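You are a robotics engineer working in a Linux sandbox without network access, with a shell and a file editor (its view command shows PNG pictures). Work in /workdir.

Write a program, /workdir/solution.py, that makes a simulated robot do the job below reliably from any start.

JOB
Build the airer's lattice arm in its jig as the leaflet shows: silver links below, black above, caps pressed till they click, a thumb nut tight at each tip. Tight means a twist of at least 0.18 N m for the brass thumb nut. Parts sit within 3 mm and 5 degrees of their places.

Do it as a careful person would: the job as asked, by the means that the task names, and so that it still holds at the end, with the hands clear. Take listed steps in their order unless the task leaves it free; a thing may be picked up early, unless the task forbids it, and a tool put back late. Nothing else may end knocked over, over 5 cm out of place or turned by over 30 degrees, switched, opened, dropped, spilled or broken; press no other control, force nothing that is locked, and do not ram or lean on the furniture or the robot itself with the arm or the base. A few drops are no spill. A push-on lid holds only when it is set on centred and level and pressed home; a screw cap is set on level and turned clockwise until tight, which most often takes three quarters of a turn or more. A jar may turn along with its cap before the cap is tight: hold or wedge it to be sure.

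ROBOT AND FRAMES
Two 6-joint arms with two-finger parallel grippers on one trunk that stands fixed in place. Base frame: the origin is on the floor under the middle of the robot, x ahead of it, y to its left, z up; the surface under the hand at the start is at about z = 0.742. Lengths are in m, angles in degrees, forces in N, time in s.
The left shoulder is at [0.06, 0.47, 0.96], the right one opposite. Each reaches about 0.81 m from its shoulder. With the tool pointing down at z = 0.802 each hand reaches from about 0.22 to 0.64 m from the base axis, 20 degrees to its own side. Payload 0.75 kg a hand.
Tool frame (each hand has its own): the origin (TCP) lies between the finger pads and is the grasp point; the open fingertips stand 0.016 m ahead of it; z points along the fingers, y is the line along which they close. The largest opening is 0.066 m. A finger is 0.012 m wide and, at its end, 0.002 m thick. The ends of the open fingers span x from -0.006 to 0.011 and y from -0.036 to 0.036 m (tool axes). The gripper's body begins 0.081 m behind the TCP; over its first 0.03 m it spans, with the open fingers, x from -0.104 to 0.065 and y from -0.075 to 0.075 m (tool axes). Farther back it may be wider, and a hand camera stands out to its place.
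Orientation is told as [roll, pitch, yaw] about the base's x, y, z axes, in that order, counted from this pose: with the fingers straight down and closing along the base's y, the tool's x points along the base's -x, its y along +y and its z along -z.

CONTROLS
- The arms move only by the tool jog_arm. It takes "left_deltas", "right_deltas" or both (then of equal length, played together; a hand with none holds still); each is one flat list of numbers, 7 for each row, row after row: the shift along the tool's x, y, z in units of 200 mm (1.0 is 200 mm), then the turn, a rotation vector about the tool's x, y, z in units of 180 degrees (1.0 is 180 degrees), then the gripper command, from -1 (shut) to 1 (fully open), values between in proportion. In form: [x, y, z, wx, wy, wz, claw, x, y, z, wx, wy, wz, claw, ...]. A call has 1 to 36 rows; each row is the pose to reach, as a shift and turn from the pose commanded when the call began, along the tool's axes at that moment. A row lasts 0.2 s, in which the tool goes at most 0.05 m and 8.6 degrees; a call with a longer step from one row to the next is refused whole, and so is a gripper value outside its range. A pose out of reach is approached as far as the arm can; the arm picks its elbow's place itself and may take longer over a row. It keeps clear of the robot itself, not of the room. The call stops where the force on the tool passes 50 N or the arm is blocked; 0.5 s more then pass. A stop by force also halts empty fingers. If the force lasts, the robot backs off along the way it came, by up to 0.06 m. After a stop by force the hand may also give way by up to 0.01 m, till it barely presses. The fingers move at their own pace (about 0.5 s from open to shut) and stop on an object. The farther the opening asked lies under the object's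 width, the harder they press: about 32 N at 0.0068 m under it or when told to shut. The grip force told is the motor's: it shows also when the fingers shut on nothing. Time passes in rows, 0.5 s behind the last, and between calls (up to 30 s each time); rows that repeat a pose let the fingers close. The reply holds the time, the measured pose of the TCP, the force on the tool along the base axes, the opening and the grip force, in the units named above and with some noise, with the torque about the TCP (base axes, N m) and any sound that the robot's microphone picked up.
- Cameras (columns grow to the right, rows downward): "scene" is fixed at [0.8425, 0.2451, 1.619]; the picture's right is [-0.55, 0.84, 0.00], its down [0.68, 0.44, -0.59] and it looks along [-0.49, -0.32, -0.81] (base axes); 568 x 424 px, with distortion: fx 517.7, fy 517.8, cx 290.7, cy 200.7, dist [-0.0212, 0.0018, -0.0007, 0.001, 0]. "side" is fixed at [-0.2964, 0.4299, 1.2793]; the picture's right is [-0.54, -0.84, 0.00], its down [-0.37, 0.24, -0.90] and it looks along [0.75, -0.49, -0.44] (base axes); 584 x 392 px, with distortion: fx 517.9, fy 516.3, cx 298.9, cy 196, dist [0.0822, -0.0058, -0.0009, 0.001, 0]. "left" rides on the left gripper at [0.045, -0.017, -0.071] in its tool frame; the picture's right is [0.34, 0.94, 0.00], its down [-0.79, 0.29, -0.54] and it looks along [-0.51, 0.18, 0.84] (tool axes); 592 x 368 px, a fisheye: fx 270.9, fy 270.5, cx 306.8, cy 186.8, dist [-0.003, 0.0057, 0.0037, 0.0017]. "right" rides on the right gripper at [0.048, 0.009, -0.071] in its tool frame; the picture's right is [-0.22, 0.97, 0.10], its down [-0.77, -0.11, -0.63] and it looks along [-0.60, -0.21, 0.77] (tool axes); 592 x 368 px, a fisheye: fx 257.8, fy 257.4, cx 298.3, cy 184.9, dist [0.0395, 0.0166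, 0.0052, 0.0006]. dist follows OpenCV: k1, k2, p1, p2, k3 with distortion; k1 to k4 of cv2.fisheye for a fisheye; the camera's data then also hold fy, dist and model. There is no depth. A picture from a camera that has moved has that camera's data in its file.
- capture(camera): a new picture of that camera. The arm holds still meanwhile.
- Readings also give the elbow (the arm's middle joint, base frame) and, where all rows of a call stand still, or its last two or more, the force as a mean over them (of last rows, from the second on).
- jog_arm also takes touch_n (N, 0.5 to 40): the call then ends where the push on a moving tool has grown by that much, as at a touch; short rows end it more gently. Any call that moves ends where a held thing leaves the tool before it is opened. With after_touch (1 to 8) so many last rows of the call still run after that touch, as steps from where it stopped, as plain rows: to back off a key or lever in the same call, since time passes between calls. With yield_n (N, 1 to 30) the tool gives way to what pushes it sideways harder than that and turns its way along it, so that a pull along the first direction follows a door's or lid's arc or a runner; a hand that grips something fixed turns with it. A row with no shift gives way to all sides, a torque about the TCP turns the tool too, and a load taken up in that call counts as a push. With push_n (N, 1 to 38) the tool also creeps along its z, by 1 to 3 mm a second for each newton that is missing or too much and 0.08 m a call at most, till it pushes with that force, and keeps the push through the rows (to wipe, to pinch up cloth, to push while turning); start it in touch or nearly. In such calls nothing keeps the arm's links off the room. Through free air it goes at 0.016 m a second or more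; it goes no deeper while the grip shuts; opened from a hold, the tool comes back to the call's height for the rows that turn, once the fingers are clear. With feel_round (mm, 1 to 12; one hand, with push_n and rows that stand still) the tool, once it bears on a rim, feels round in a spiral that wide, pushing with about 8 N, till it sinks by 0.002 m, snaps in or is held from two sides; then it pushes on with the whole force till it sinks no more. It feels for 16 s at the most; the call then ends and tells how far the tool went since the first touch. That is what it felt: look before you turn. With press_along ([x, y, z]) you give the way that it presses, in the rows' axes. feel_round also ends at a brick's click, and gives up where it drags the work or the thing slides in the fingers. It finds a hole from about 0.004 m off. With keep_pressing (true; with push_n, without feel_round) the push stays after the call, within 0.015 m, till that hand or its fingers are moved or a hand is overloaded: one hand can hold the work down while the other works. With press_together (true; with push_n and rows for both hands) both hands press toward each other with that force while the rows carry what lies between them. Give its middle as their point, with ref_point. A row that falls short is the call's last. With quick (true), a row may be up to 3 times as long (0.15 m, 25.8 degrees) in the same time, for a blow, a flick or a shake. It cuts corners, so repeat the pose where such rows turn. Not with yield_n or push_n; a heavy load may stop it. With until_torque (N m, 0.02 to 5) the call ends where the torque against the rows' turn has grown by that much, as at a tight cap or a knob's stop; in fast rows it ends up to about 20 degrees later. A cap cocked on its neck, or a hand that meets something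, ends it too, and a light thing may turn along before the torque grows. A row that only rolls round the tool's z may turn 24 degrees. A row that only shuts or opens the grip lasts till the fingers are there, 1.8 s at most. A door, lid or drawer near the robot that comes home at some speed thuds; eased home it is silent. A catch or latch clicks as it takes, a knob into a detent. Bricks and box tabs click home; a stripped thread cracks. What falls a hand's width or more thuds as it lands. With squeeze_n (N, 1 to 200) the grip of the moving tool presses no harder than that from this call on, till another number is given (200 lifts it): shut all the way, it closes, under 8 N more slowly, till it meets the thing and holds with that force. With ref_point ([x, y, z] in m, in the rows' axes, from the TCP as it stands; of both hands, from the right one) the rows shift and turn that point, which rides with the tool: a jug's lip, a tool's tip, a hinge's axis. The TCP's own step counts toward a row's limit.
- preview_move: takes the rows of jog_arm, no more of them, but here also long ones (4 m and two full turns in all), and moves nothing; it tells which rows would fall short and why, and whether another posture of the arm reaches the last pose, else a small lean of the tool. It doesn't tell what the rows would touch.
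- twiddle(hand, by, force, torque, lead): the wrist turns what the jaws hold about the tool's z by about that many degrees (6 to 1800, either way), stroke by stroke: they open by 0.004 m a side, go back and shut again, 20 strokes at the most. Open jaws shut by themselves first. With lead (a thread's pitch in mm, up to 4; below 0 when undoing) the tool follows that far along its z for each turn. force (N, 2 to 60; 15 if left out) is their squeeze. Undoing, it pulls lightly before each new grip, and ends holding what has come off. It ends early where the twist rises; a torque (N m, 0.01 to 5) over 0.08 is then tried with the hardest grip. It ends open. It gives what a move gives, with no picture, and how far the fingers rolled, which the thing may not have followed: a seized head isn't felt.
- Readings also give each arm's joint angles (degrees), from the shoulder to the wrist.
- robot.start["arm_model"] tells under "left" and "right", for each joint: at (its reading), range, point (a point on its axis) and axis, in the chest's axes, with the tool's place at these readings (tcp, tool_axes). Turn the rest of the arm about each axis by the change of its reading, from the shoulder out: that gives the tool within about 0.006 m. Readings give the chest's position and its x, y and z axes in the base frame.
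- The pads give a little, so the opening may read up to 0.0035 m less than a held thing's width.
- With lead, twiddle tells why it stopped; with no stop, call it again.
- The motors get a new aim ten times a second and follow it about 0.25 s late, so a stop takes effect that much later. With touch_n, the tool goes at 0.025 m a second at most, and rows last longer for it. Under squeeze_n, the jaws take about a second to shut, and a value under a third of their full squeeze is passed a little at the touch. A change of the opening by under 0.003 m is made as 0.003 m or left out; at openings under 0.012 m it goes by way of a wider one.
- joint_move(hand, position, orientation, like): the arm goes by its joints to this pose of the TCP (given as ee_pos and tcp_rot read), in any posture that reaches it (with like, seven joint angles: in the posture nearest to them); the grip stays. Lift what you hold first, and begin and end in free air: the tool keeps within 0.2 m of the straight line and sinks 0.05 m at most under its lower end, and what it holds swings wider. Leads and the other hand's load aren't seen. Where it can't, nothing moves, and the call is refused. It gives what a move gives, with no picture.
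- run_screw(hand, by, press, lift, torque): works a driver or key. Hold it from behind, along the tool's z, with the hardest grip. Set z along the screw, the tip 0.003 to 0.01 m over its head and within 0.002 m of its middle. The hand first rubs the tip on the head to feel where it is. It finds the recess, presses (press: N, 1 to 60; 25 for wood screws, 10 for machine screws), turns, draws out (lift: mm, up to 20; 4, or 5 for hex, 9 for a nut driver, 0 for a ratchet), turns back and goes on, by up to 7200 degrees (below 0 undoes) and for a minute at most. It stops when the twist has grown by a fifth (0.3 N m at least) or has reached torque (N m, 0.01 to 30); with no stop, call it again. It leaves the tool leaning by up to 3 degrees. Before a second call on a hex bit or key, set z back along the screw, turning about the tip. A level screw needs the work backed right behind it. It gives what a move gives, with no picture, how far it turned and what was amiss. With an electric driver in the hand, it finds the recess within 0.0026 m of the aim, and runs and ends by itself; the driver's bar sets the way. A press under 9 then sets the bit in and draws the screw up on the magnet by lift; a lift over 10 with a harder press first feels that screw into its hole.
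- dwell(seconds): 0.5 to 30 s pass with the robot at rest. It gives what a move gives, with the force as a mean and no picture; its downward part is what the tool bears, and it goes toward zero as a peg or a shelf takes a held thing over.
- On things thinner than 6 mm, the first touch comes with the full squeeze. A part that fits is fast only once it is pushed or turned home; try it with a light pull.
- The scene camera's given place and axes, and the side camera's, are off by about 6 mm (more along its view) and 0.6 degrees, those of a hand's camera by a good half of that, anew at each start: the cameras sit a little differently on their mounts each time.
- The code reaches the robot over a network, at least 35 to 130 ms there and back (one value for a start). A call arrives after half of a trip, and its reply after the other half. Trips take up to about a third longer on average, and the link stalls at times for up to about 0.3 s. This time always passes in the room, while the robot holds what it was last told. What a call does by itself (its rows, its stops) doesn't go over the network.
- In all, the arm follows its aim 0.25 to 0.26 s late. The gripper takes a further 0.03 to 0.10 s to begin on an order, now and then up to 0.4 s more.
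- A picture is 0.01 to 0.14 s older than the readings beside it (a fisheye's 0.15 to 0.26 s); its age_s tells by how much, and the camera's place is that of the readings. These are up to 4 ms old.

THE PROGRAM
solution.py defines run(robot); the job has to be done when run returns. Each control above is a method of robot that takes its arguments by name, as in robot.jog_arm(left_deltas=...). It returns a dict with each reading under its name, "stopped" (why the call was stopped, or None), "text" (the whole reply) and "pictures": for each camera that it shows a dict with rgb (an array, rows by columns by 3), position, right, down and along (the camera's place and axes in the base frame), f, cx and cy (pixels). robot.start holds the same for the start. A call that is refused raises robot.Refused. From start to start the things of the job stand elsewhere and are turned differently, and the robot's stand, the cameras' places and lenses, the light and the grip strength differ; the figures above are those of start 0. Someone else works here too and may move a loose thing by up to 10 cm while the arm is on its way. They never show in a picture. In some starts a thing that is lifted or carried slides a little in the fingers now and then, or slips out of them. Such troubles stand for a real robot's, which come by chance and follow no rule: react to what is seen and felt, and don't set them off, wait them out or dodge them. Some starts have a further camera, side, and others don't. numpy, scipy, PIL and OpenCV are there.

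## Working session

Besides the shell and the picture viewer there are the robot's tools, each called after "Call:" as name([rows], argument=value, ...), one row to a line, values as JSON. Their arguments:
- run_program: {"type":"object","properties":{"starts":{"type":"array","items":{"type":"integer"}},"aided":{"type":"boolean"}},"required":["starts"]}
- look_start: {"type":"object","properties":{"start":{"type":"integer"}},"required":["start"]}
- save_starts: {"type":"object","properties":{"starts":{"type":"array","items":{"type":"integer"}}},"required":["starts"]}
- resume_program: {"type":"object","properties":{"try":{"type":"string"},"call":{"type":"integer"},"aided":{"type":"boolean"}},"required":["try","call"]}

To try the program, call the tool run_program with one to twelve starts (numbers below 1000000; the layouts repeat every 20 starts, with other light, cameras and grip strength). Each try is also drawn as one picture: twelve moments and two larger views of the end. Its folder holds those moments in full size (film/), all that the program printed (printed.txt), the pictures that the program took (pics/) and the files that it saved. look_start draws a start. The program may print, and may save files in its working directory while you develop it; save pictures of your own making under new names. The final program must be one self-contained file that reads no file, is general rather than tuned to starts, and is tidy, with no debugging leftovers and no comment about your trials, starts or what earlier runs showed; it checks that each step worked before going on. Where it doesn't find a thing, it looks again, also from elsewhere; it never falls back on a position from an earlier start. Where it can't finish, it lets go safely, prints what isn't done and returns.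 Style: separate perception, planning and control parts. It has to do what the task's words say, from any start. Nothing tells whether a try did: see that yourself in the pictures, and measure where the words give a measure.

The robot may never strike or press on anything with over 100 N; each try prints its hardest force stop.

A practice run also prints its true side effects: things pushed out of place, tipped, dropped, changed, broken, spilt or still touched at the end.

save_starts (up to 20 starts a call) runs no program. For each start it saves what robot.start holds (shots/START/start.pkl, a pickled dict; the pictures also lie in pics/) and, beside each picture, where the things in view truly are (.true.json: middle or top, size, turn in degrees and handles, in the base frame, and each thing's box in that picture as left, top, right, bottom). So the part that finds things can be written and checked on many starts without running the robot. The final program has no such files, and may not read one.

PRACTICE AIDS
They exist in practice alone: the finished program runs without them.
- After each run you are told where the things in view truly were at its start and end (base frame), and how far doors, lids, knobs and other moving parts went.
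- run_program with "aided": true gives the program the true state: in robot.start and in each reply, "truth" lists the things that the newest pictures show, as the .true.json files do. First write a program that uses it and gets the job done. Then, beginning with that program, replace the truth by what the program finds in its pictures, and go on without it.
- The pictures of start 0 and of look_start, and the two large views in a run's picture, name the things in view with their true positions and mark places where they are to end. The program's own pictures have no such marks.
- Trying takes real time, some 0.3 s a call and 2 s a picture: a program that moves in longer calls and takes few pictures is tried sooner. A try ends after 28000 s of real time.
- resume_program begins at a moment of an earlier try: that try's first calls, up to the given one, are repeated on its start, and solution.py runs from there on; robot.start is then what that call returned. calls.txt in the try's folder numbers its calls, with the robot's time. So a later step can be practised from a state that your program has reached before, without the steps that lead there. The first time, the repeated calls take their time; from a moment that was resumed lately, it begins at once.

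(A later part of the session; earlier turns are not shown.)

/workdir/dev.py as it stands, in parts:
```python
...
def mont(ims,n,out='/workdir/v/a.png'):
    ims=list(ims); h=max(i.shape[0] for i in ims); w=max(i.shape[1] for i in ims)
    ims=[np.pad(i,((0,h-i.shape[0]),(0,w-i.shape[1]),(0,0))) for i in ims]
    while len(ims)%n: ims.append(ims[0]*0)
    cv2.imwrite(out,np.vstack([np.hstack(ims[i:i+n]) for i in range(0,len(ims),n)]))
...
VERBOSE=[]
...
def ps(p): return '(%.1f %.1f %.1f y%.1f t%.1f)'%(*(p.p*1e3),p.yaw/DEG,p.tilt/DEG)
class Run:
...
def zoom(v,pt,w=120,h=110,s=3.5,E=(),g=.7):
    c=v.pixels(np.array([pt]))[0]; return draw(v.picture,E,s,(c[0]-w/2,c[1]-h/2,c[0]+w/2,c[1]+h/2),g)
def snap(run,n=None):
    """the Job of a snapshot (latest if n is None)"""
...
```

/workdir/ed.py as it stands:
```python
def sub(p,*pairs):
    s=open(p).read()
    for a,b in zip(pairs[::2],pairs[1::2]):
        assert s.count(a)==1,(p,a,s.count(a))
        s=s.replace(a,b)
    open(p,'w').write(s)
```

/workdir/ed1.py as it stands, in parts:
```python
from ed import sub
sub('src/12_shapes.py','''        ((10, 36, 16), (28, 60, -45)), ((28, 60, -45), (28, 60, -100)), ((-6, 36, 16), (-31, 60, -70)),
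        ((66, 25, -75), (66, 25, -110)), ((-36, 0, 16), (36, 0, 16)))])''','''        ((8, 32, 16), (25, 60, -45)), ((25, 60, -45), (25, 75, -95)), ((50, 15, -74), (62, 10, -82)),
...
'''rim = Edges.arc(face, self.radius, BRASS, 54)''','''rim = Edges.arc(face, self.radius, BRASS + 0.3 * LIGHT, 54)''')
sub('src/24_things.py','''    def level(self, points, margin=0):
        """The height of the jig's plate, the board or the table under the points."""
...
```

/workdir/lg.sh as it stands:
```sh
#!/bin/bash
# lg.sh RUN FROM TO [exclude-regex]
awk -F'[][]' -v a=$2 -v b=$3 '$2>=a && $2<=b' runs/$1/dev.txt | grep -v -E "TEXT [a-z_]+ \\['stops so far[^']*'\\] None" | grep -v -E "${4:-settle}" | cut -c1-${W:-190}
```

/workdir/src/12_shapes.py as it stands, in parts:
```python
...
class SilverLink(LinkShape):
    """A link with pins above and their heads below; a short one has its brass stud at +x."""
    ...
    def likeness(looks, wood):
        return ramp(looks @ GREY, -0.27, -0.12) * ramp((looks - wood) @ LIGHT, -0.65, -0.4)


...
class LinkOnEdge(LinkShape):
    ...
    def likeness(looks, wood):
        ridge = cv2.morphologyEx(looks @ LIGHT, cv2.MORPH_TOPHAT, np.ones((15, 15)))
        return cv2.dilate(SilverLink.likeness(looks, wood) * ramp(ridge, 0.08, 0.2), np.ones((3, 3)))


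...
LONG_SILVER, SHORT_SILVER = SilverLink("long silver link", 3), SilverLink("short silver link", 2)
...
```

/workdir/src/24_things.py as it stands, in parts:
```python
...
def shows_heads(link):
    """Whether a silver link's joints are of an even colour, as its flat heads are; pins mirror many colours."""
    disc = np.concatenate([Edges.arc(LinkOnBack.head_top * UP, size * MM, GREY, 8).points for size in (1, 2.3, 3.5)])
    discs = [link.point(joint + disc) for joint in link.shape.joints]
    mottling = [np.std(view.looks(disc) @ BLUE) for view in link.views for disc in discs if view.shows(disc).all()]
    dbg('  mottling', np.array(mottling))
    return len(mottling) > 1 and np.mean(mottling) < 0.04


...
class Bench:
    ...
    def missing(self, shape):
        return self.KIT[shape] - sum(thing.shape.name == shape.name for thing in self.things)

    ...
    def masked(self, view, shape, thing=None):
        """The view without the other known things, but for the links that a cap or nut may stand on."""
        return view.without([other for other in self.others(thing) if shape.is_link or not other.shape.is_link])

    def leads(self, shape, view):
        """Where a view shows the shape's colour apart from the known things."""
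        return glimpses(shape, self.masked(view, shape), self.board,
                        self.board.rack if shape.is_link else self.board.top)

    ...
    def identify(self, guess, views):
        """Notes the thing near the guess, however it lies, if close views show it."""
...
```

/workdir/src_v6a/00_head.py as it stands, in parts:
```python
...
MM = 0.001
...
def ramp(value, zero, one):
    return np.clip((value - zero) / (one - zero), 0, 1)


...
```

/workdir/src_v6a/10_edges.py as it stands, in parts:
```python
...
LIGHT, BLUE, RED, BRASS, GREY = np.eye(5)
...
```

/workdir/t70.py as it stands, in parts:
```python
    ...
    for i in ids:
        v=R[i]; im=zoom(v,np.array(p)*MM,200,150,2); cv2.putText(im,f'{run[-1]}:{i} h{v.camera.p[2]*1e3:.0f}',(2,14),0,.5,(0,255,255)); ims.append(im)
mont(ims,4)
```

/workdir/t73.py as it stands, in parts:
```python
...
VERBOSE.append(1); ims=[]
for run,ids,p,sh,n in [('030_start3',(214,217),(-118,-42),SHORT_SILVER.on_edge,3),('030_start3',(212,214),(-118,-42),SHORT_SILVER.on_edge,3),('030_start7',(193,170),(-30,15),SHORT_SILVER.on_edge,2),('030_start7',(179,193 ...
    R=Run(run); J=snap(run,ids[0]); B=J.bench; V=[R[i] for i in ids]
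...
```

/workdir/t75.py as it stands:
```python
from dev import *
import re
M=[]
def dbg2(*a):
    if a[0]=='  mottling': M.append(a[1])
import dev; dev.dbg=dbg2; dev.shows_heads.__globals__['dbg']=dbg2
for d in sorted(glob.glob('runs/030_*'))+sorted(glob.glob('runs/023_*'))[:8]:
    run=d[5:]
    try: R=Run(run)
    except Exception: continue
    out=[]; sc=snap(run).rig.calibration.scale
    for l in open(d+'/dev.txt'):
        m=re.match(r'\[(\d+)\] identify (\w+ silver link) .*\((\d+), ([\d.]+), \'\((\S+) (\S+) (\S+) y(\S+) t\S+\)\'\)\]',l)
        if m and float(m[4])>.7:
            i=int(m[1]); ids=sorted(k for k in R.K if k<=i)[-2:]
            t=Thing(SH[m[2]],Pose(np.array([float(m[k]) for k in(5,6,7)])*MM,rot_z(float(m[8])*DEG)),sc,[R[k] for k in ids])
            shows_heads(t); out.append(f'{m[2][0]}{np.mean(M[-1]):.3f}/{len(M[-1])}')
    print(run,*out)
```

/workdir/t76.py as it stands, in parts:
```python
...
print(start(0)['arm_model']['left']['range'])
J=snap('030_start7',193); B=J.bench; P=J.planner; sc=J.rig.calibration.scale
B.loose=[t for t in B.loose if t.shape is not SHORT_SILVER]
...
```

```bash
cd /workdir; for s in 1 7; do echo "#### $s"; W=215 ./lg.sh 032_start$s 30 415 'settle|look|sink|track|mottl|lead|SNAP'; done
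```

```text
#### 1
[31] follow cap CapShape (-182.0 86.0 -6.4 y0.0 t0.0) 0.56
[40] identify cap [(120, 0.94, '(-181.8 86.8 -18.7 y-0.6 t2.0)'), (120, 0.95, '(-182.3 86.7 -6.1 y-179.4 t178.4)'), (117, 0.94, '(-182.1 86.7 -18.5 y-179.4 t0.0)')]
[40]   colour 0.99 (-182.1 86.7 -18.5 y-179.4 t0.0) CapShape
[40] === PLAN long silver link  left 2.9 lean 25 [-42.24   0.    13.4 ] True (39.4 302.0 6.8 y-72.5 t0.0) (0.0 -58.3 13.9 y-50.0 t0.0)
[42] confirm long silver link 139 0.88 [ 0.38 -0.07 -0.41] [ 0.26 -0.02  0.01] [ 0.   -0.   -0.04] 0.97
[45] confirm long silver link 111 0.74 [-0.24  0.06  0.21] [0.23 0.03 0.01] [ 0.   -0.   -0.13] 0.93
[49] shut 15.0 16.2 [-0.71 -0.74 -0.41]
[52] INJECTED TOPPLE (-24.9 194.4 78.2 y116.5 t126.4) 0
[54] !!! TROUBLE injected
[60] follow long silver link LinkOnEdge (-70.0 130.0 7.3 y90.0 t0.0) 0.41
[65] identify long silver link [(150, 0.56, '(-46.8 154.4 2.9 y111.5 t0.4)'), (209, 0.78, '(-49.4 144.3 16.4 y111.6 t0.3)'), (191, 0.71, '(-49.5 144.3 16.5 y111.5 t0.0)')]
[65]   colour 0.89 (-49.1 143.4 16.4 y111.6 t0.3) LinkOnEdge
[65] === PLAN long silver link LinkOnEdge left 6.4 lean 0 [37.07  0.    8.1 ] False (-49.1 143.4 16.4 y111.6 t0.3) (-60.3 301.6 19.0 y90.0 t40.0)
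[67] confirm long silver link 104 0.86 [ 0.2   0.09 -0.15] [-0.1  -0.04 -0.  ] [-0.   -0.   -0.03] 0.93
[75] confirm long silver link 56 0.93 [ 0.04  0.03 -0.36] [-0.05 -0.02  0.  ] [ 0.    0.   -0.05] 0.65
[78] shut 3.1 4.1 [-0.64 -0.58  0.16]
[91] left 1.8 entry 4.0
[99] follow long silver link SilverLink (-64.0 294.0 7.3 y99.0 t0.0) 0.46
[104] identify long silver link [(306, 0.95, '(-63.8 289.9 8.1 y98.0 t0.1)'), (306, 0.95, '(-63.8 289.9 8.1 y98.0 t0.1)'), (307, 0.95, '(-63.8 289.9 8.1 y98.0 t0.0)')]
[104]   colour 0.87 (-63.8 289.9 8.1 y98.0 t0.0) SilverLink
[104] === PLAN long silver link  left 3.1 lean 25 [-47.31   0.    13.4 ] True (-20.1 310.6 6.8 y-75.3 t0.0) (0.0 -58.3 13.9 y-50.0 t0.0)
[106] confirm long silver link 142 0.92 [0.05 0.1  0.33] [0.16 0.03 0.01] [ 0.   -0.   -0.01] 0.98
[110] confirm long silver link 137 0.87 [-0.25  0.22  0.51] [-0.02  0.25  0.01] [ 0.   -0.   -0.01] 0.95
[114] shut 15.0 16.2 [-0.65  0.67 -0.58]
[135] left 3.9 entry 4.5
[152] left -0.2 entry 4.5
[160] SEATED (307, 0.91, array([ 0.34, -0.65, -0.07]), array([-0.07,  0.17, -0.05])) (306, 0.91, array([ 0.33, -0.66, -0.04]), array([ 0.01,  0.01, -0.08]))
[160] === PLAN long silver link  left 1.3 lean 5 [-38.06   0.    13.01] True (-63.8 289.9 8.1 y98.0 t0.0) (0.0 58.3 13.9 y-50.0 t0.0)
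[163] confirm long silver link 152 0.88 [0.02 0.   0.  ] [ 0.02  0.01 -0.  ] [-0.    0.   -0.01] 0.96
[166] confirm long silver link 166 0.95 [-0.05 -0.1   0.  ] [-0.07 -0.08 -0.  ] [ 0.  0. -0.] 0.85
[173] shut 15.0 16.2 [ 0.31  0.16 -0.28]
[177] INJECTED TOPPLE (-78.9 170.7 79.5 y-155.2 t132.9) 2
[180] !!! TROUBLE injected
[186] follow long silver link SilverLink (-60.0 204.0 7.3 y39.0 t0.0) 0.42
[191] identify long silver link [(288, 0.84, '(-59.9 205.8 4.9 y39.4 t22.7)'), (288, 0.84, '(-59.9 205.8 4.9 y39.4 t22.7)'), (144, 0.42, '(-60.1 206.3 5.1 y39.4 t0.0)')]
[191]   colour 0.86 (-59.9 205.8 4.9 y39.4 t22.7) SilverLink
[191] === PLAN long silver link  left 0.6 lean 5 [-38.06   0.    13.01] True (-59.9 205.8 4.9 y39.4 t22.7) (0.0 58.3 13.9 y-50.0 t0.0)
[193] confirm long silver link 141 0.81 [ 0.18 -0.   -0.26] [ 0.73 -0.05 -0.01] [ 0.   -0.   -0.09] 0.91
[197] confirm long silver link 95 0.74 [-0.48  0.13 -0.38] [ 0.18 -0.15  0.01] [-0.    0.   -0.05] 0.73
[205] shut 15.0 16.2 [ 0.52 -1.13 -0.45]
[220] left 6.5 entry 4.5
[237] left 8.3 entry 4.5
[259] left 8.1 entry 4.5
[283] left 8.3 entry 4.5
[317] left 7.8 entry 4.5
[317] !!! TROUBLE the long silver link did not go down in its place
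[335] follow long silver link SilverLink (-60.0 204.0 7.3 y39.0 t0.0) 0.41
[340] identify long silver link [(280, 0.82, '(-61.0 205.9 4.9 y40.1 t22.6)'), (280, 0.82, '(-61.0 205.9 4.9 y40.1 t22.6)'), (146, 0.43, '(-61.1 206.5 5.1 y40.1 t0.0)')]
[340]   colour 0.85 (-61.0 205.9 4.9 y40.1 t22.6) LinkOnBack
[340] === PLAN long silver link LinkOnBack left 0.7 lean 0 [-37.07   0.    12.6 ] False (-61.0 205.9 4.9 y40.1 t22.6) (-22.5 221.3 7.9 y-0.0 t25.0)
[342] confirm long silver link 138 0.93 [ 0.28  0.09 -0.26] [ 0.35 -0.19 -0.  ] [ 0.   -0.   -0.11] 0.89
[345] confirm long silver link 92 0.92 [-0.33  0.16 -0.12] [ 0.05 -0.06  0.01] [-0.    0.   -0.01] 0.75
[348] shut 15.0 16.2 [-0.52 -0.44 -0.27]
[363] left -1.7 entry 4.0
[371] follow long silver link LinkOnEdge (-70.0 122.0 7.3 y90.0 t0.0) 0.4
[379] follow long silver link LinkOnEdge (2.0 52.0 7.3 y132.0 t0.0) 0.32
[383] identify long silver link [(98, 0.38, '(7.0 48.7 -2.2 y131.3 t2.4)'), (110, 0.43, '(10.9 45.3 -3.7 y130.0 t0.1)'), (11, 0.05, '(10.8 45.2 16.4 y129.2 t0.0)')]
[383]   colour 0.74 (4.5 53.0 -3.6 y-50.0 t0.1) LinkOnEdge
[387] follow long silver link LinkOnEdge (-28.0 208.0 7.3 y177.0 t0.0) 0.25
[396] follow long silver link LinkOnEdge (-12.0 62.0 7.3 y129.0 t0.0) 0.27
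[401] identify long silver link [(98, 0.38, '(-5.5 62.6 -2.0 y130.9 t2.9)'), (101, 0.4, '(-4.0 60.9 -2.1 y130.9 t2.8)'), (58, 0.22, '(-5.8 59.4 15.8 y130.0 t0.0)')]
[401]   colour 0.74 (2.5 53.4 -2.6 y-49.1 t2.8) LinkOnEdge
[406] follow long silver link LinkOnEdge (-20.0 -52.0 7.3 y129.0 t0.0) 0.3
[412] !!! TROUBLE no long silver link was found within reach
#### 7
[31] follow cap CapShape (-170.0 -10.0 -6.6 y0.0 t0.0) 0.3
[39] identify cap [(105, 0.91, '(-172.5 -13.4 -18.7 y2.3 t1.7)'), (107, 0.93, '(-172.9 -12.9 -5.8 y177.7 t177.2)'), (105, 0.88, '(-172.7 -13.2 -18.4 y177.7 t0.0)')]
[39]   colour 0.98 (-172.7 -13.2 -18.4 y177.7 t0.0) CapShape
[39] === PLAN long silver link  left 1.1 lean 10 [-45.69   0.    13.29] True (-18.7 304.4 7.0 y-89.6 t0.0) (0.0 -60.2 14.4 y-50.0 t0.0)
[42] confirm long silver link 155 0.91 [0.   0.86 0.05] [0.01 0.33 0.  ] [ 0.   -0.   -0.05] 0.98
[46] confirm long silver link 156 0.92 [ 0.03 -0.21  0.12] [ 0.09 -0.06  0.  ] [ 0.   -0.    0.02] 0.97
[57] shut 15.4 16.8 [-0.02 -0.19 -0.01]
[60] INJECTED TOPPLE (-51.3 152.5 79.4 y111.3 t127.6) 1
[62] !!! TROUBLE injected
[68] follow long silver link LinkOnEdge (-4.0 114.0 7.1 y126.0 t0.0) 0.57
[73] identify long silver link [(164, 0.61, '(-6.7 117.3 10.1 y127.2 t6.1)'), (212, 0.79, '(-11.1 120.7 16.4 y125.8 t0.6)'), (193, 0.72, '(-11.1 120.7 16.8 y125.7 t0.0)')]
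[73]   colour 1.0 (-11.1 120.7 16.4 y125.8 t0.6) LinkOnEdge
[73] === PLAN long silver link LinkOnEdge left 0.8 lean 0 [43.68  0.    8.1 ] False (-11.1 120.7 16.4 y125.8 t0.6) (-16.7 295.3 19.1 y90.0 t40.0)
[75] confirm long silver link 112 0.94 [ 0.    0.03 -0.19] [-0.19 -0.11 -0.  ] [-0.    0.   -0.04] 1.0
[78] confirm long silver link 104 0.83 [ 0.1   0.15 -1.14] [ 0.03  0.03 -0.  ] [-0.    0.   -0.06] 0.97
[87] shut 3.2 4.2 [0.15 1.21 0.46]
[100] left 0.5 entry 4.0
[108] follow long silver link SilverLink (-22.0 290.0 7.1 y99.0 t0.0) 0.49
[113] identify long silver link [(312, 0.95, '(-21.1 285.0 7.5 y97.9 t0.2)'), (312, 0.95, '(-21.1 285.0 7.5 y97.9 t0.2)'), (312, 0.95, '(-21.1 285.0 7.5 y97.9 t0.1)')]
[113]   colour 0.89 (-21.1 285.0 7.5 y97.9 t0.1) SilverLink
[113] === PLAN long silver link  left 1.0 lean 10 [-45.69   0.    13.29] True (-21.1 285.0 7.5 y-82.1 t0.1) (0.0 -60.2 14.4 y-50.0 t0.0)
[115] confirm long silver link 156 0.93 [0.11 0.12 0.13] [0.21 0.18 0.  ] [-0.01 -0.   -0.03] 0.96
[119] confirm long silver link 154 0.89 [-0.12 -0.15  0.12] [ 0.07 -0.02 -0.01] [-0.    0.    0.04] 0.95
[124] shut 15.4 16.8 [-0.64 -0.51  0.12]
[147] left 0.3 entry 4.6
[155] SEATED (310, 0.9, array([ 0.55, -0.36,  0.03]), array([ 0.18, -0.23, -0.09])) (310, 0.91, array([ 0.56, -0.36,  0.02]), array([ 0.01, -0.  , -0.08]))
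[155] === PLAN long silver link  left 0.7 lean 0 [-43.68   0.    12.6 ] True (34.2 305.1 7.1 y-97.0 t0.0) (0.0 60.2 14.4 y-50.0 t0.0)
[158] confirm long silver link 164 0.92 [-0.18  1.19  0.59] [-0.03  0.09 -0.  ] [ 0.    0.   -0.01] 0.98
[162] confirm long silver link 165 0.89 [-0.02 -0.16  0.1 ] [-0.06 -0.05 -0.01] [-0.    0.    0.06] 0.97
[168] shut 15.4 16.8 [ 0.21 -0.3   0.24]
[171] INJECTED TOPPLE (14.5 267.3 79.6 y98.5 t131.8) 1
[173] !!! TROUBLE injected
[179] follow long silver link SilverLink (28.0 228.0 7.1 y99.0 t0.0) 0.44
[184] identify long silver link [(291, 0.87, '(27.4 226.4 7.9 y97.4 t0.4)'), (291, 0.87, '(27.4 226.4 7.9 y97.4 t0.4)'), (288, 0.87, '(27.4 226.5 7.9 y97.4 t0.2)')]
[184]   colour 0.9 (27.4 226.5 7.9 y97.4 t0.2) SilverLink
[184] === PLAN long silver link  left 1.1 lean 0 [-43.68   0.    12.6 ] True (27.4 226.5 7.9 y97.4 t0.2) (0.0 60.2 14.4 y-50.0 t0.0)
[187] confirm long silver link 158 0.89 [ 0.03  0.02 -0.02] [0.25 0.05 0.  ] [-0.01  0.   -0.23] 0.96
[190] confirm long silver link 163 0.88 [-0.23  0.   -0.05] [ 0.04  0.07 -0.  ] [-0.    0.   -0.11] 0.95
[194] shut 15.4 16.8 [ 0.39 -0.38 -0.22]
[216] left 0.0 entry 4.6
[223] SEATED (349, 0.94, array([ 0.48, -0.28,  0.07]), array([ 0.06, -0.32,  0.17])) (347, 0.93, array([ 0.49, -0.27,  0.03]), array([-0.02, -0.02,  0.21]))
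[223] === PLAN short silver link  left 4.9 lean 30 [-10.53   0.    13.18] True (-76.1 287.4 7.3 y-80.0 t0.0) (-25.3 -150.6 14.4 y-50.0 t0.0)
[226] confirm short silver link 95 0.86 [-0.3   0.09 -0.96] [-0.22  0.28  0.01] [ 0.  -0.  -0.1] 0.88
[230] confirm short silver link 90 0.81 [ 0.18 -0.34 -0.21] [-0.08 -0.01  0.01] [ 0.   -0.   -0.07] 0.9
[239] shut 15.4 16.8 [ 0.65 -0.24  0.29]
[241] REFUSED jog_arm row 20 steps farther than a row can; nothing moved
[241] !!! TROUBLE row 20 steps farther than a row can; nothing moved
[247] follow short silver link SilverLink (-76.0 186.0 7.1 y108.0 t0.0) 0.54
[252] identify short silver link [(210, 0.94, '(-75.3 187.5 3.8 y107.3 t6.3)'), (210, 0.94, '(-75.3 187.5 3.8 y107.3 t6.3)'), (118, 0.53, '(-75.3 187.0 3.9 y108.8 t0.0)')]
[252]   colour 0.88 (-75.3 187.5 3.8 y107.3 t6.3) SilverLink
[252] === PLAN short silver link  left 4.9 lean 30 [-10.53   0.    13.18] True (-75.3 187.5 3.8 y107.3 t6.3) (-25.3 -150.6 14.4 y-50.0 t0.0)
[255] confirm short silver link 100 0.9 [ 0.04 -0.09 -0.04] [ 0.06 -0.07 -0.  ] [-0.   -0.   -0.11] 0.9
[258] confirm short silver link 102 0.91 [-0.04  0.05 -0.07] [ 0.04 -0.03 -0.01] [-0.   -0.   -0.06] 0.91
[265] shut 15.4 16.8 [-1.77 -1.19  0.05]
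[297] left 0.4 entry 4.6
[305] SEATED (182, 0.93, array([ 0.51, -0.44, -0.14]), array([ 0.44, -0.39,  0.02])) (182, 0.93, array([ 0.45, -0.42, -0.04]), array([ 0.01,  0.  , -0.01]))
[305] === PLAN short silver link  left 0.5 lean 0 [ 4.36  0.   12.6 ] True (-119.2 294.8 7.1 y90.3 t0.0) (25.3 150.6 14.4 y130.0 t0.0)
[308] confirm short silver link 110 0.92 [-0.82 -0.08 -0.71] [-0.09  0.01  0.01] [-0. -0. -0.] 0.87
[308] !!! TROUBLE the short silver link does not lie as it was seen
[314] === PLAN short silver link  left 1.7 lean 0 [ 4.36  0.   12.6 ] True (-120.1 294.7 6.4 y-90.0 t0.2) (25.3 150.6 14.4 y130.0 t0.0)
[316] confirm short silver link 98 0.84 [ 0.14 -0.07 -0.29] [0.09 0.96 0.01] [ 0.    0.   -0.05] 0.95
[320] confirm short silver link 108 0.86 [ 0.12 -0.8  -0.48] [0.46 0.2  0.01] [ 0.    0.   -0.27] 0.88
[324] shut 15.4 16.8 [ 0.94  0.45 -0.79]
[327] INJECTED TOPPLE (-66.7 206.9 79.6 y-175.8 t132.7) 0
[329] !!! TROUBLE injected
[335] follow short silver link SilverLink (-64.0 220.0 7.1 y3.0 t0.0) 0.51
[340] identify short silver link [(204, 0.92, '(-62.5 219.8 -0.6 y4.5 t0.5)'), (204, 0.92, '(-62.5 219.8 -0.6 y4.5 t0.5)'), (206, 0.94, '(-62.5 219.8 -0.6 y4.5 t0.0)')]
[340]   colour 0.9 (-62.5 219.8 -0.6 y-175.5 t0.0) SilverLink
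[340] === PLAN short silver link  left 0.3 lean 0 [ 4.36  0.   12.6 ] True (-62.5 219.8 -0.6 y-175.5 t0.0) (25.3 150.6 14.4 y130.0 t0.0)
[342] confirm short silver link 110 0.92 [ 0.03  0.04 -0.01] [ 0.48  0.15 -0.  ] [-0.    0.   -0.13] 0.95
[346] confirm short silver link 114 0.9 [-0.27 -0.16  0.4 ] [ 0.25  0.02 -0.  ] [ 0.    0.   -0.06] 0.94
[350] shut 15.4 16.8 [-0.16 -0.03  0.66]
[373] left 0.5 entry 4.6
[380] SEATED (207, 0.88, array([ 0.61, -0.21,  0.29]), array([-0.04, -0.09, -0.09])) (206, 0.88, array([ 0.65, -0.19,  0.14]), array([-0.  , -0.  , -0.06]))
[385] cpu 43.396387415
```

```bash
cd /workdir && for s in 3 9; do echo "#### $s"; W=170 ./lg.sh 032_start$s 30 615 'settle|look|sink|track|mottl|lead|SNAP|confirm|identify|shut|SEATED'; done
```

```text
#### 3
[31] === PLAN long silver link  left 2.4 lean 20 [-44.04   0.    13.49] True (35.2 309.7 7.5 y-80.3 t0.0) (0.0 -55.4 13.2 y-50.0 t0.0)
[44] INJECTED TOPPLE (-79.8 -7.9 78.6 y128.9 t123.2) 0
[46] !!! TROUBLE injected
[53] follow long silver link LinkOnEdge (-96.0 -66.0 7.6 y105.0 t0.0) 0.56
[58]   colour 0.81 (-96.0 -66.6 7.7 y104.4 t0.5) LinkOnEdge
[58] === PLAN long silver link LinkOnEdge left 2.1 lean 10 [41.3   0.    8.79] False (-96.0 -66.6 7.7 y104.4 t0.5) (-92.4 308.8 18.7 y90.0 t40.0)
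[86] left 1.7 entry 4.0
[94] follow long silver link SilverLink (-98.0 308.0 7.6 y93.0 t0.0) 0.57
[99]   colour 0.88 (-98.4 307.9 7.6 y94.0 t0.0) SilverLink
[99] === PLAN long silver link  left 2.5 lean 20 [-44.04   0.    13.49] True (-9.6 300.6 6.6 y-92.8 t0.0) (0.0 -55.4 13.2 y-50.0 t0.0)
[140] left 2.5 entry 4.2
[160] left -0.5 entry 4.2
[168] === PLAN long silver link  left 1.8 lean 5 [-45.7    0.    13.01] True (-98.4 307.9 7.6 y94.0 t0.0) (0.0 55.4 13.2 y-50.0 t0.0)
[184] TEXT jog_arm ['stopped in row 7 (left hand): the held thing left the tool; the commanded pose is now the measured one'] stopped in row 7 (left hand): the held thing
[184] !!! TROUBLE the left hand was stopped: stopped in row 7 (left hand): the held thing left the tool; the commanded pose is now the measured one
[191] follow long silver link SilverLink (-100.0 306.0 7.6 y96.0 t0.0) 0.57
[196]   colour 0.87 (-100.5 305.5 7.2 y94.6 t0.1) SilverLink
[196] === PLAN long silver link  left 2.9 lean 20 [-48.86   0.    13.49] True (-100.5 305.5 7.2 y94.6 t0.1) (0.0 55.4 13.2 y-50.0 t0.0)
[242] left 0.2 entry 4.2
[250] === PLAN short silver link  left 7.6 lean 10 [ 5.77  0.   13.29] False (-123.2 308.2 8.1 y90.6 t0.0) (-136.6 -8.0 -1.1 y90.0 t0.0)
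[273] left -0.5 entry 4.0
[282]   colour 0.83 (-136.9 -8.3 -0.3 y90.2 t0.0) SilverLink
[282] === PLAN short silver link  right 0.6 lean 0 [ 1.09  0.   12.6 ] True (-136.9 -8.3 -0.3 y90.2 t0.0) (-23.2 -138.5 13.2 y-50.0 t0.0)
[295] INJECTED TOPPLE (-162.5 -16.7 79.6 y-100.0 t125.4) 2
[297] !!! TROUBLE injected
[303] follow short silver link LinkOnEdge (-208.0 -36.0 7.6 y93.0 t0.0) 0.36
[308]   colour 0.99 (-207.7 -36.0 -2.6 y90.4 t0.0) LinkOnEdge
[308] === PLAN short silver link LinkOnEdge left 7.1 lean 20 [6.6  0.   8.99] False (-207.7 -36.0 -2.6 y90.4 t0.0) (-98.6 308.8 18.7 y90.0 t40.0)
[330] left 0.1 entry 4.0
[338] follow short silver link SilverLink (-108.0 308.0 7.6 y93.0 t0.0) 0.54
[343]   colour 0.83 (-107.2 307.7 7.8 y91.7 t0.0) SilverLink
[343] === PLAN short silver link  left 7.6 lean 10 [ 5.77  0.   13.29] False (-107.2 307.7 7.8 y91.7 t0.0) (-120.6 -20.0 -1.1 y105.0 t0.0)
[369] left -0.9 entry 4.0
[379]   colour 0.85 (-121.3 -20.6 -0.1 y105.0 t0.0) SilverLink
[379] === PLAN short silver link  right 0.7 lean 0 [ 1.09  0.   12.6 ] True (-121.3 -20.6 -0.1 y105.0 t0.0) (-23.2 -138.5 13.2 y-50.0 t0.0)
[409] left -0.1 entry 4.2
[416] === PLAN short silver link  left 3.7 lean 30 [ 5.15 -0.   13.18] True (-56.4 307.9 6.4 y-100.0 t0.0) (23.2 138.5 13.2 y130.0 t0.0)
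[431] INJECTED TOPPLE (-24.4 185.8 77.5 y164.9 t121.9) 2
[433] !!! TROUBLE injected
[439] follow short silver link LinkOnEdge (-22.0 224.0 7.6 y18.0 t0.0) 0.56
[444]   colour 0.68 (-22.3 223.0 8.2 y16.1 t0.0) LinkOnEdge
[444] === PLAN short silver link LinkOnEdge left 1.3 lean 10 [-5.14  0.    8.79] False (-22.3 223.0 8.2 y16.1 t0.0) (-73.8 308.8 18.7 y90.0 t40.0)
[467] left 0.7 entry 4.0
[475] follow short silver link SilverLink (-78.0 312.0 7.6 y90.0 t0.0) 0.51
[480]   colour 0.82 (-77.2 311.3 7.5 y-89.9 t0.0) SilverLink
[480] === PLAN short silver link  left 1.4 lean 10 [ 5.77  0.   13.29] True (-77.2 311.3 7.5 y-89.9 t0.0) (23.2 138.5 13.2 y130.0 t0.0)
[506] left 4.9 entry 4.2
[518] left 1.0 entry 4.2
[530] cpu 68.448625596
#### 9
[31] follow cap CapShape (-156.0 -12.0 -6.2 y0.0 t0.0) 0.59
[38]   colour 0.8 (-154.7 -12.6 -6.0 y-176.4 t0.0) CapShape
[38] === PLAN long silver link  left 2.4 lean 20 [-40.25   0.    13.49] True (36.2 295.4 6.9 y-95.7 t0.0) (0.0 -56.9 13.6 y-50.0 t0.0)
[51] INJECTED TOPPLE (1.7 136.9 78.7 y109.4 t131.4) 0
[53] !!! TROUBLE injected
[60] follow long silver link LinkOnEdge (26.0 118.0 7.5 y126.0 t0.0) 0.49
[64]   colour 0.92 (33.9 104.8 21.1 y-54.7 t5.0) LinkOnEdge
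[64] === PLAN long silver link LinkOnEdge left 20.0 lean 0 [-41.05   0.     8.1 ] False (33.9 104.8 21.1 y-54.7 t5.0) (-51.5 301.1 18.8 y90.0 t40.0)
[89] left -0.1 entry 4.0
[97] follow long silver link SilverLink (-52.0 316.0 7.5 y84.0 t0.0) 0.48
[102]   colour 0.82 (-53.4 311.2 7.8 y83.2 t0.0) SilverLink
[102] === PLAN long silver link  left 2.5 lean 20 [-45.2    0.    13.49] True (-53.4 311.2 7.8 y-96.8 t0.0) (0.0 -56.9 13.6 y-50.0 t0.0)
[132] left 0.2 entry 4.4
[140] === PLAN long silver link  left 0.7 lean 5 [-37.1    0.    13.01] True (-13.0 290.7 6.4 y70.3 t0.0) (0.0 56.9 13.6 y-50.0 t0.0)
[158] INJECTED TOPPLE (-41.2 142.0 79.5 y169.9 t128.5) 0
[160] !!! TROUBLE injected
[166] follow long silver link SilverLink (-6.0 128.0 7.5 y174.0 t0.0) 0.57
[171]   colour 0.94 (-7.7 128.4 8.5 y173.6 t6.0) SilverLink
[171] === PLAN long silver link  left 1.8 lean 0 [-36.1   0.   12.6] True (-7.7 128.4 8.5 y173.6 t6.0) (0.0 56.9 13.6 y-50.0 t0.0)
[196] left 0.5 entry 4.4
[204] === PLAN short silver link  left 7.9 lean 0 [ 1.02  0.   12.6 ] False (-109.0 303.9 7.7 y-99.9 t0.0) (-86.0 52.0 -1.1 y-90.0 t0.0)
[230] left 0.3 entry 4.0
[238]   colour 0.83 (-85.9 53.2 -0.7 y-89.9 t0.0) SilverLink
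[238] === PLAN short silver link  right 1.4 lean 15 [ 2.06  0.   13.45] True (-85.9 53.2 -0.7 y-89.9 t0.0) (-23.9 -142.2 13.6 y-50.0 t0.0)
[253] INJECTED TOPPLE (-137.3 50.0 79.0 y-89.5 t131.5) 1
[255] !!! TROUBLE injected
[262] GONE cap (-119.2 26.2 -6.5 y0.0 t0.0) False
[262] follow short silver link LinkOnEdge (-144.0 50.0 7.5 y84.0 t0.0) 0.56
[267]   colour 0.65 (-144.5 48.7 8.5 y83.3 t0.0) LinkOnEdge
[267] follow cap CapShape (-94.0 26.0 -6.2 y0.0 t0.0) 0.58
[274]   colour 0.81 (-93.6 25.6 -6.4 y-178.3 t0.0) CapShape
[274] === PLAN short silver link LinkOnEdge left 0.5 lean 0 [-1.02  0.    8.1 ] False (-144.5 48.7 8.5 y83.3 t0.0) (-103.7 301.1 18.8 y90.0 t40.0)
[297] left 0.7 entry 4.0
[305] follow short silver link SilverLink (-106.0 290.0 7.5 y90.0 t0.0) 0.5
[310]   colour 0.85 (-105.8 288.2 8.9 y-90.4 t6.3) SilverLink
[310] === PLAN short silver link  left 8.5 lean 0 [-3.93  0.   12.6 ] False (-105.8 288.2 8.9 y-90.4 t6.3) (-134.0 4.0 -1.1 y-75.0 t0.0)
[337] left 0.3 entry 4.0
[346]   colour 0.84 (-134.4 3.9 -0.2 y-74.9 t0.0) SilverLink
[346] === PLAN short silver link  right 0.8 lean 0 [-10.93   0.    12.6 ] True (-134.4 3.9 -0.2 y-74.9 t0.0) (-23.9 -142.2 13.6 y-50.0 t0.0)
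[377] left 0.2 entry 4.4
[384] === PLAN short silver link  left 0.4 lean 5 [-0.03  0.   13.01] True (-69.6 300.6 7.1 y90.1 t0.0) (23.9 142.2 13.6 y130.0 t0.0)
[401] INJECTED TOPPLE (-36.9 185.1 79.5 y117.6 t127.2) 4
[403] !!! TROUBLE injected
[409] follow short silver link SilverLink (-28.0 180.0 7.5 y117.0 t0.0) 0.53
[414]   colour 0.84 (-28.1 180.9 3.5 y114.1 t6.7) SilverLink
[414] === PLAN short silver link  left 0.3 lean 5 [-0.03  0.   13.01] True (-28.1 180.9 3.5 y114.1 t6.7) (23.9 142.2 13.6 y130.0 t0.0)
[436] left 0.3 entry 4.4
[448] cpu 65.628552437
```

```bash
cd /workdir && grep -E '^\[(191|340)\].*mottl' runs/032_start1/dev.txt | uniq; W=215 ./lg.sh 032_start1 412 500 'settle|look|sink|track|mottl|lead|SNAP'; cat > t77.py <<'E'
from dev import *
R=Run('032_start1'); ims=[]; B=snap('032_start1').bench
for i,p in [(189,(-60,206,5)),(191,(-60,206,5)),(357,(-22,221,25)),(369,(-22,221,5)),(371,(-22,221,5)),(387,(-22,221,5)),(389,(-22,221,5)),(418,(-22,221,5))]:
    i=min(R.K,key=lambda k:abs(k-i)); v=R[i]; im=zoom(v,np.array(p)*MM,360,240,1.45); cv2.putText(im,f'{i} h{v.camera.p[2]*1e3:.0f}',(2,14),0,.5,(0,255,255)); ims.append(im)
mont(ims,3)
E
python t77.py
```

```text
[191]   mottling [0.07 0.08 0.01 0.01 0.02]
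[340]   mottling [0.06 0.08 0.01 0.01 0.02]
[412] !!! TROUBLE no long silver link was found within reach
[422] follow long silver link LinkOnEdge (-16.0 -56.0 7.3 y129.0 t0.0) 0.32
[430] follow long silver link LinkOnEdge (-6.0 54.0 7.3 y132.0 t0.0) 0.26
[435] identify long silver link [(107, 0.41, '(-10.5 65.6 6.0 y130.0 t0.0)'), (114, 0.43, '(-5.6 59.7 6.1 y130.0 t0.1)'), (54, 0.2, '(-4.7 60.5 16.5 y130.0 t0.0)')]
[435]   colour 0.68 (2.8 49.8 6.1 y-50.0 t0.1) LinkOnEdge
[445] follow long silver link LinkOnEdge (-70.0 120.0 7.3 y90.0 t0.0) 0.47
[449] follow long silver link LinkOnEdge (-20.0 210.0 7.3 y177.0 t0.0) 0.41
[453] !!! TROUBLE no long silver link was found within reach
[459] follow long silver link LinkOnEdge (-70.0 126.0 7.3 y90.0 t0.0) 0.26
[463] follow long silver link LinkOnEdge (8.0 56.0 7.3 y129.0 t0.0) 0.27
[467] identify long silver link [(75, 0.29, '(6.0 51.6 -0.1 y132.6 t0.0)'), (83, 0.33, '(12.0 45.9 -1.4 y131.5 t2.5)'), (7, 0.03, '(11.9 45.8 16.5 y132.3 t0.0)')]
[467]   colour 0.73 (10.0 48.2 -1.5 y131.5 t2.5) LinkOnEdge
[469] follow long silver link LinkOnEdge (-24.0 210.0 7.3 y177.0 t0.0) 0.4
[484] follow long silver link LinkOnEdge (-6.0 54.0 7.3 y132.0 t0.0) 0.27
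[489] identify long silver link [(108, 0.42, '(-10.4 65.6 6.0 y129.9 t0.0)'), (116, 0.44, '(-5.1 59.3 5.9 y129.9 t0.1)'), (56, 0.21, '(-4.3 60.0 16.4 y130.0 t0.0)')]
[489]   colour 0.66 (3.9 48.5 5.9 y-50.1 t0.1) LinkOnEdge
[494] follow long silver link LinkOnEdge (-16.0 -56.0 7.3 y129.0 t0.0) 0.34
[500] !!! TROUBLE no long silver link was found within reach
```

View /workdir/v/a.png

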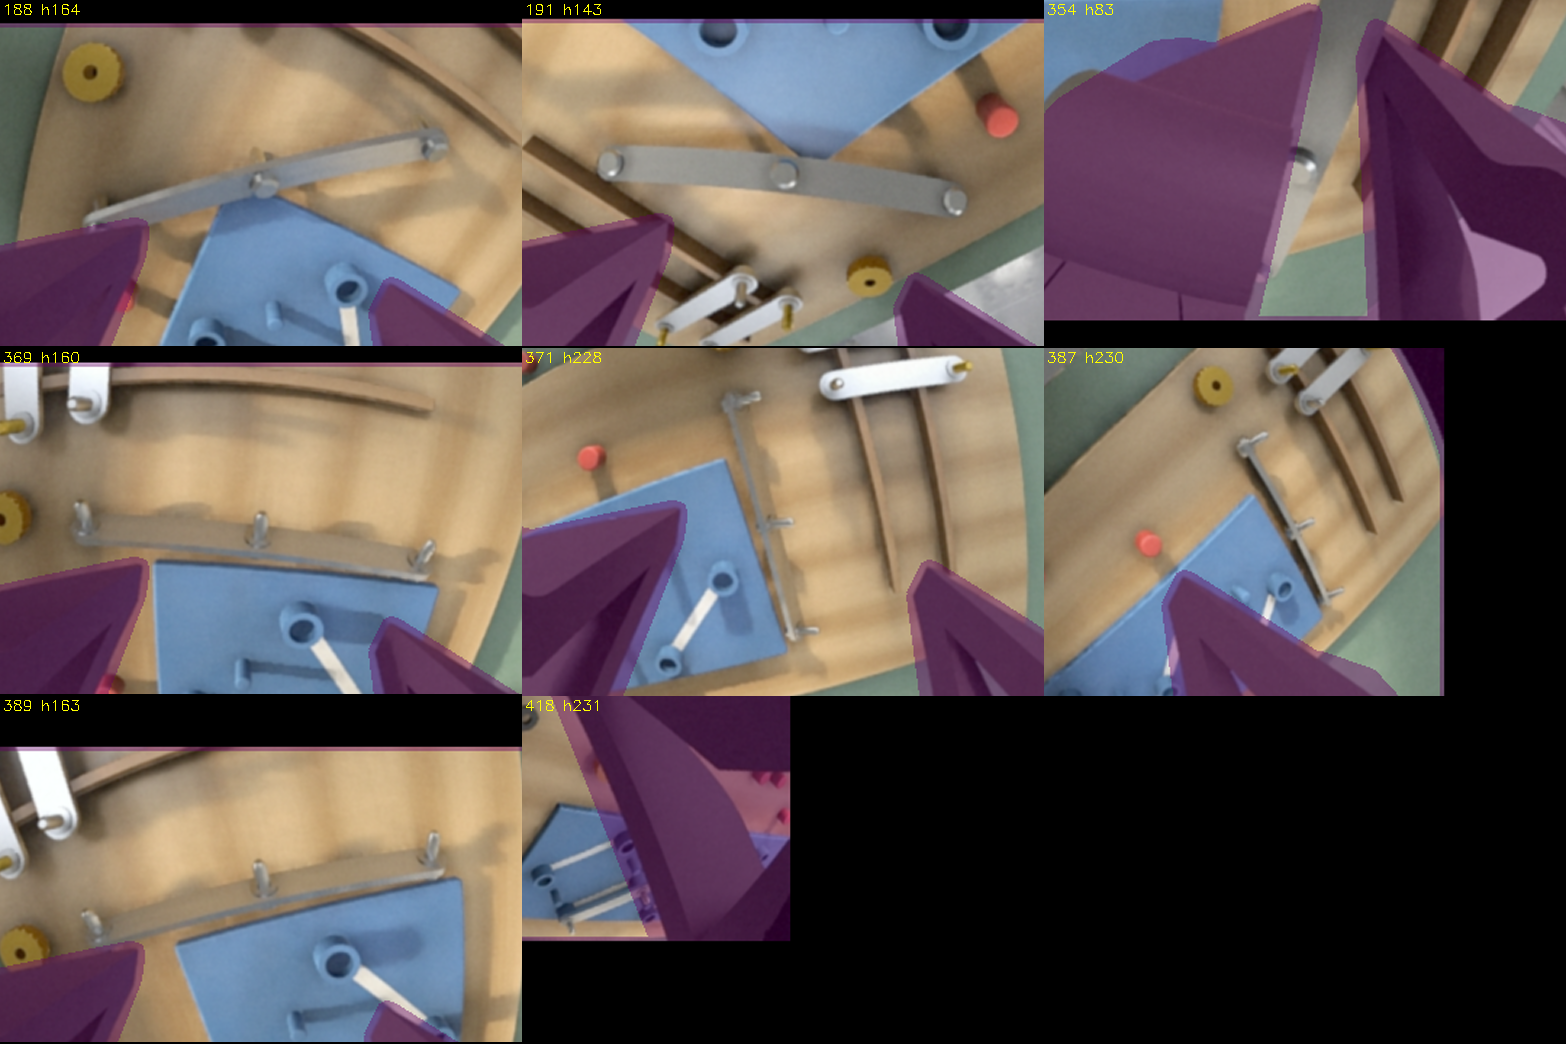

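```bash
cd /workdir && python - <<'E'
from ed import sub
sub('src/12_shapes.py','''        ridge = cv2.morphologyEx(looks @ LIGHT, cv2.MORPH_TOPHAT, np.ones((15, 15)))
        return cv2.dilate(SilverLink.likeness(looks, wood) * ramp(ridge, 0.08, 0.2), np.ones((3, 3)))
''','''        """Thin grey lines, but not the grey into which blue and wood blend where they meet."""
        ridges = cv2.morphologyEx(looks @ np.c_[1.5 * LIGHT, BLUE, -BLUE, RED], cv2.MORPH_TOPHAT, np.ones((15, 15)))
        return cv2.dilate(SilverLink.likeness(looks, wood) * ramp(ridges.max(2), 0.15, 0.3), np.ones((3, 3)))
''')
sub('src/24_things.py','np.mean(mottling) < 0.04','np.median(mottling) < 0.04')
E
sed -i "s/np.mean(M\[-1\])/np.median(M[-1])/; s#sorted(glob.glob('runs/030_\*'))+#sorted(glob.glob('runs/03[02]_*'))+#" t75.py; python t75.py
cat > t78.py <<'E'
from dev import *
import re
ims=[]
for run,ids in [('032_start1',(60,369,371,387,389,449,469)),('032_start7',(68,)),('032_start3',(53,303,439)),('032_start9',(60,262)),('030_start3',(174,)),('030_start7',(170,193))]:
    R=Run(run); B=snap(run,ids[0]).bench
    for i in ids:
        v=R[i]; B.loose=[t for t in v.things]; B.fitted={}; sh=(LONG_SILVER if B.missing(LONG_SILVER) else SHORT_SILVER).on_edge
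        print(run,i,[(round(s,2),ps(l.pose)) for s,l in itertools.islice(B.leads(sh,v),4)])
        im=cv2.resize(cv2.cvtColor(np.uint8(255*B.board.likeness(sh,B.masked(v,sh))),cv2.COLOR_GRAY2BGR),None,fx=.67,fy=.67); cv2.putText(im,str(i),(2,14),0,.5,(0,255,255)); ims.append(im)
mont(ims,4)
R=Run('032_start1'); J=snap('032_start1'); B=J.bench; VERBOSE.append(1)
for ids in ((369,371),(389,387)):
    V=[R[i] for i in ids]; B.loose=list(V[0].things); B.fitted={}; B.identify(next(B.leads(LONG_SILVER.on_edge,V[0]))[1],V)
E
python t78.py
```

```text
030_start1 l0.013/5 l0.016/5 l0.010/5 l0.011/5 l0.013/5 l0.012/5 l0.014/5 l0.013/5 l0.018/5 l0.013/5
030_start2 s0.315/4 s0.318/4 s0.228/4 s0.365/4
030_start3 s0.162/3
030_start4 s0.249/4
030_start5 s0.266/4 s0.207/4
030_start6 s0.268/4
030_start7
030_start8 l0.087/6 s0.272/4
032_start1 l0.167/6 l0.094/5
032_start3 l0.088/6 l0.122/5 l0.120/5 s0.360/4 s0.045/4 s0.354/4 s0.338/4 s0.133/4 s0.353/4
032_start7 l0.243/6 l0.097/5 l0.120/5 s0.241/4
032_start9 l0.075/5 s0.268/4 s0.111/4 s0.225/4
023_start11 s0.248/4
023_start12 s0.254/4
023_start13 s0.290/4
023_start14 l0.113/6 s0.267/4 s0.244/4
023_start15 s0.296/4
023_start17
023_start18 s0.302/4 s0.303/3
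023_start19 s0.283/4
032_start1 60 [(0.44, '(-70.0 144.0 7.3 y90.0 t0.0)'), (0.28, '(-50.0 150.0 7.3 y111.0 t0.0)')]
032_start1 369 [(0.5, '(-68.0 122.0 7.3 y90.0 t0.0)'), (0.26, '(-68.0 36.0 7.3 y90.0 t0.0)'), (0.26, '(-4.0 206.0 7.3 y177.0 t0.0)')]
032_start1 371 [(0.54, '(-26.0 208.0 7.3 y177.0 t0.0)'), (0.42, '(-70.0 124.0 7.3 y90.0 t0.0)')]
032_start1 387 [(0.54, '(-28.0 206.0 7.3 y177.0 t0.0)')]
032_start1 389 [(0.46, '(-68.0 124.0 7.3 y90.0 t0.0)'), (0.44, '(-10.0 206.0 7.3 y177.0 t0.0)')]
032_start1 449 [(0.4, '(-16.0 208.0 7.3 y177.0 t0.0)')]
032_start1 469 [(0.38, '(-16.0 208.0 7.3 y177.0 t0.0)')]
032_start7 68 [(0.56, '(-4.0 114.0 7.1 y126.0 t0.0)')]
032_start3 53 [(0.56, '(-96.0 -66.0 7.6 y105.0 t0.0)'), (0.34, '(-4.0 52.0 7.6 y129.0 t0.0)'), (0.27, '(-6.0 -52.0 7.6 y129.0 t0.0)')]
032_start3 303 [(0.35, '(-208.0 -36.0 7.6 y93.0 t0.0)'), (0.33, '(12.0 138.0 7.6 y132.0 t0.0)'), (0.33, '(-24.0 -142.0 7.6 y132.0 t0.0)')]
032_start3 439 [(0.56, '(-22.0 224.0 7.6 y18.0 t0.0)'), (0.33, '(20.0 142.0 7.6 y132.0 t0.0)')]
032_start9 60 [(0.48, '(26.0 118.0 7.5 y126.0 t0.0)')]
032_start9 262 [(0.56, '(-144.0 50.0 7.5 y84.0 t0.0)'), (0.37, '(110.0 -56.0 7.5 y84.0 t0.0)'), (0.35, '(24.0 134.0 7.5 y129.0 t0.0)')]
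030_start3 174 [(0.47, '(-128.0 -46.0 7.6 y48.0 t0.0)'), (0.38, '(-30.0 -134.0 7.6 y132.0 t0.0)'), (0.29, '(18.0 138.0 7.6 y117.0 t0.0)')]
030_start7 170 [(0.51, '(-24.0 26.0 7.1 y132.0 t0.0)'), (0.35, '(26.0 136.0 7.1 y129.0 t0.0)'), (0.35, '(-10.0 60.0 7.1 y129.0 t0.0)'), (0.29, '(-22.0 -158.0 7.1 y129.0 t0.0)')]
030_start7 193 [(0.54, '(-32.0 16.0 7.1 y135.0 t0.0)'), (0.49, '(-70.0 -94.0 7.1 y90.0 t0.0)'), (0.37, '(-70.0 -46.0 7.1 y90.0 t0.0)'), (0.36, '(-70.0 -154.0 7.1 y90.0 t0.0)')]
identify long silver link [(71, 0.53, '(-68.1 121.8 -1.6 y90.0 t0.7)'), (85, 0.51, '(-68.9 115.4 -4.7 y91.2 t5.5)'), (52, 0.29, '(-68.3 115.4 16.3 y90.8 t0.0)')]
  colour 0.49 (-69.0 121.4 -5.3 y-88.8 t5.5) LinkOnEdge
identify long silver link [(112, 0.52, '(-68.9 124.0 -4.2 y89.9 t0.0)'), (112, 0.52, '(-68.9 124.0 -4.2 y89.9 t0.0)'), (56, 0.28, '(-66.5 124.0 16.3 y90.0 t0.0)')]
  colour 0.27 (-68.9 127.0 -4.2 y-90.1 t0.0) LinkOnEdge
```

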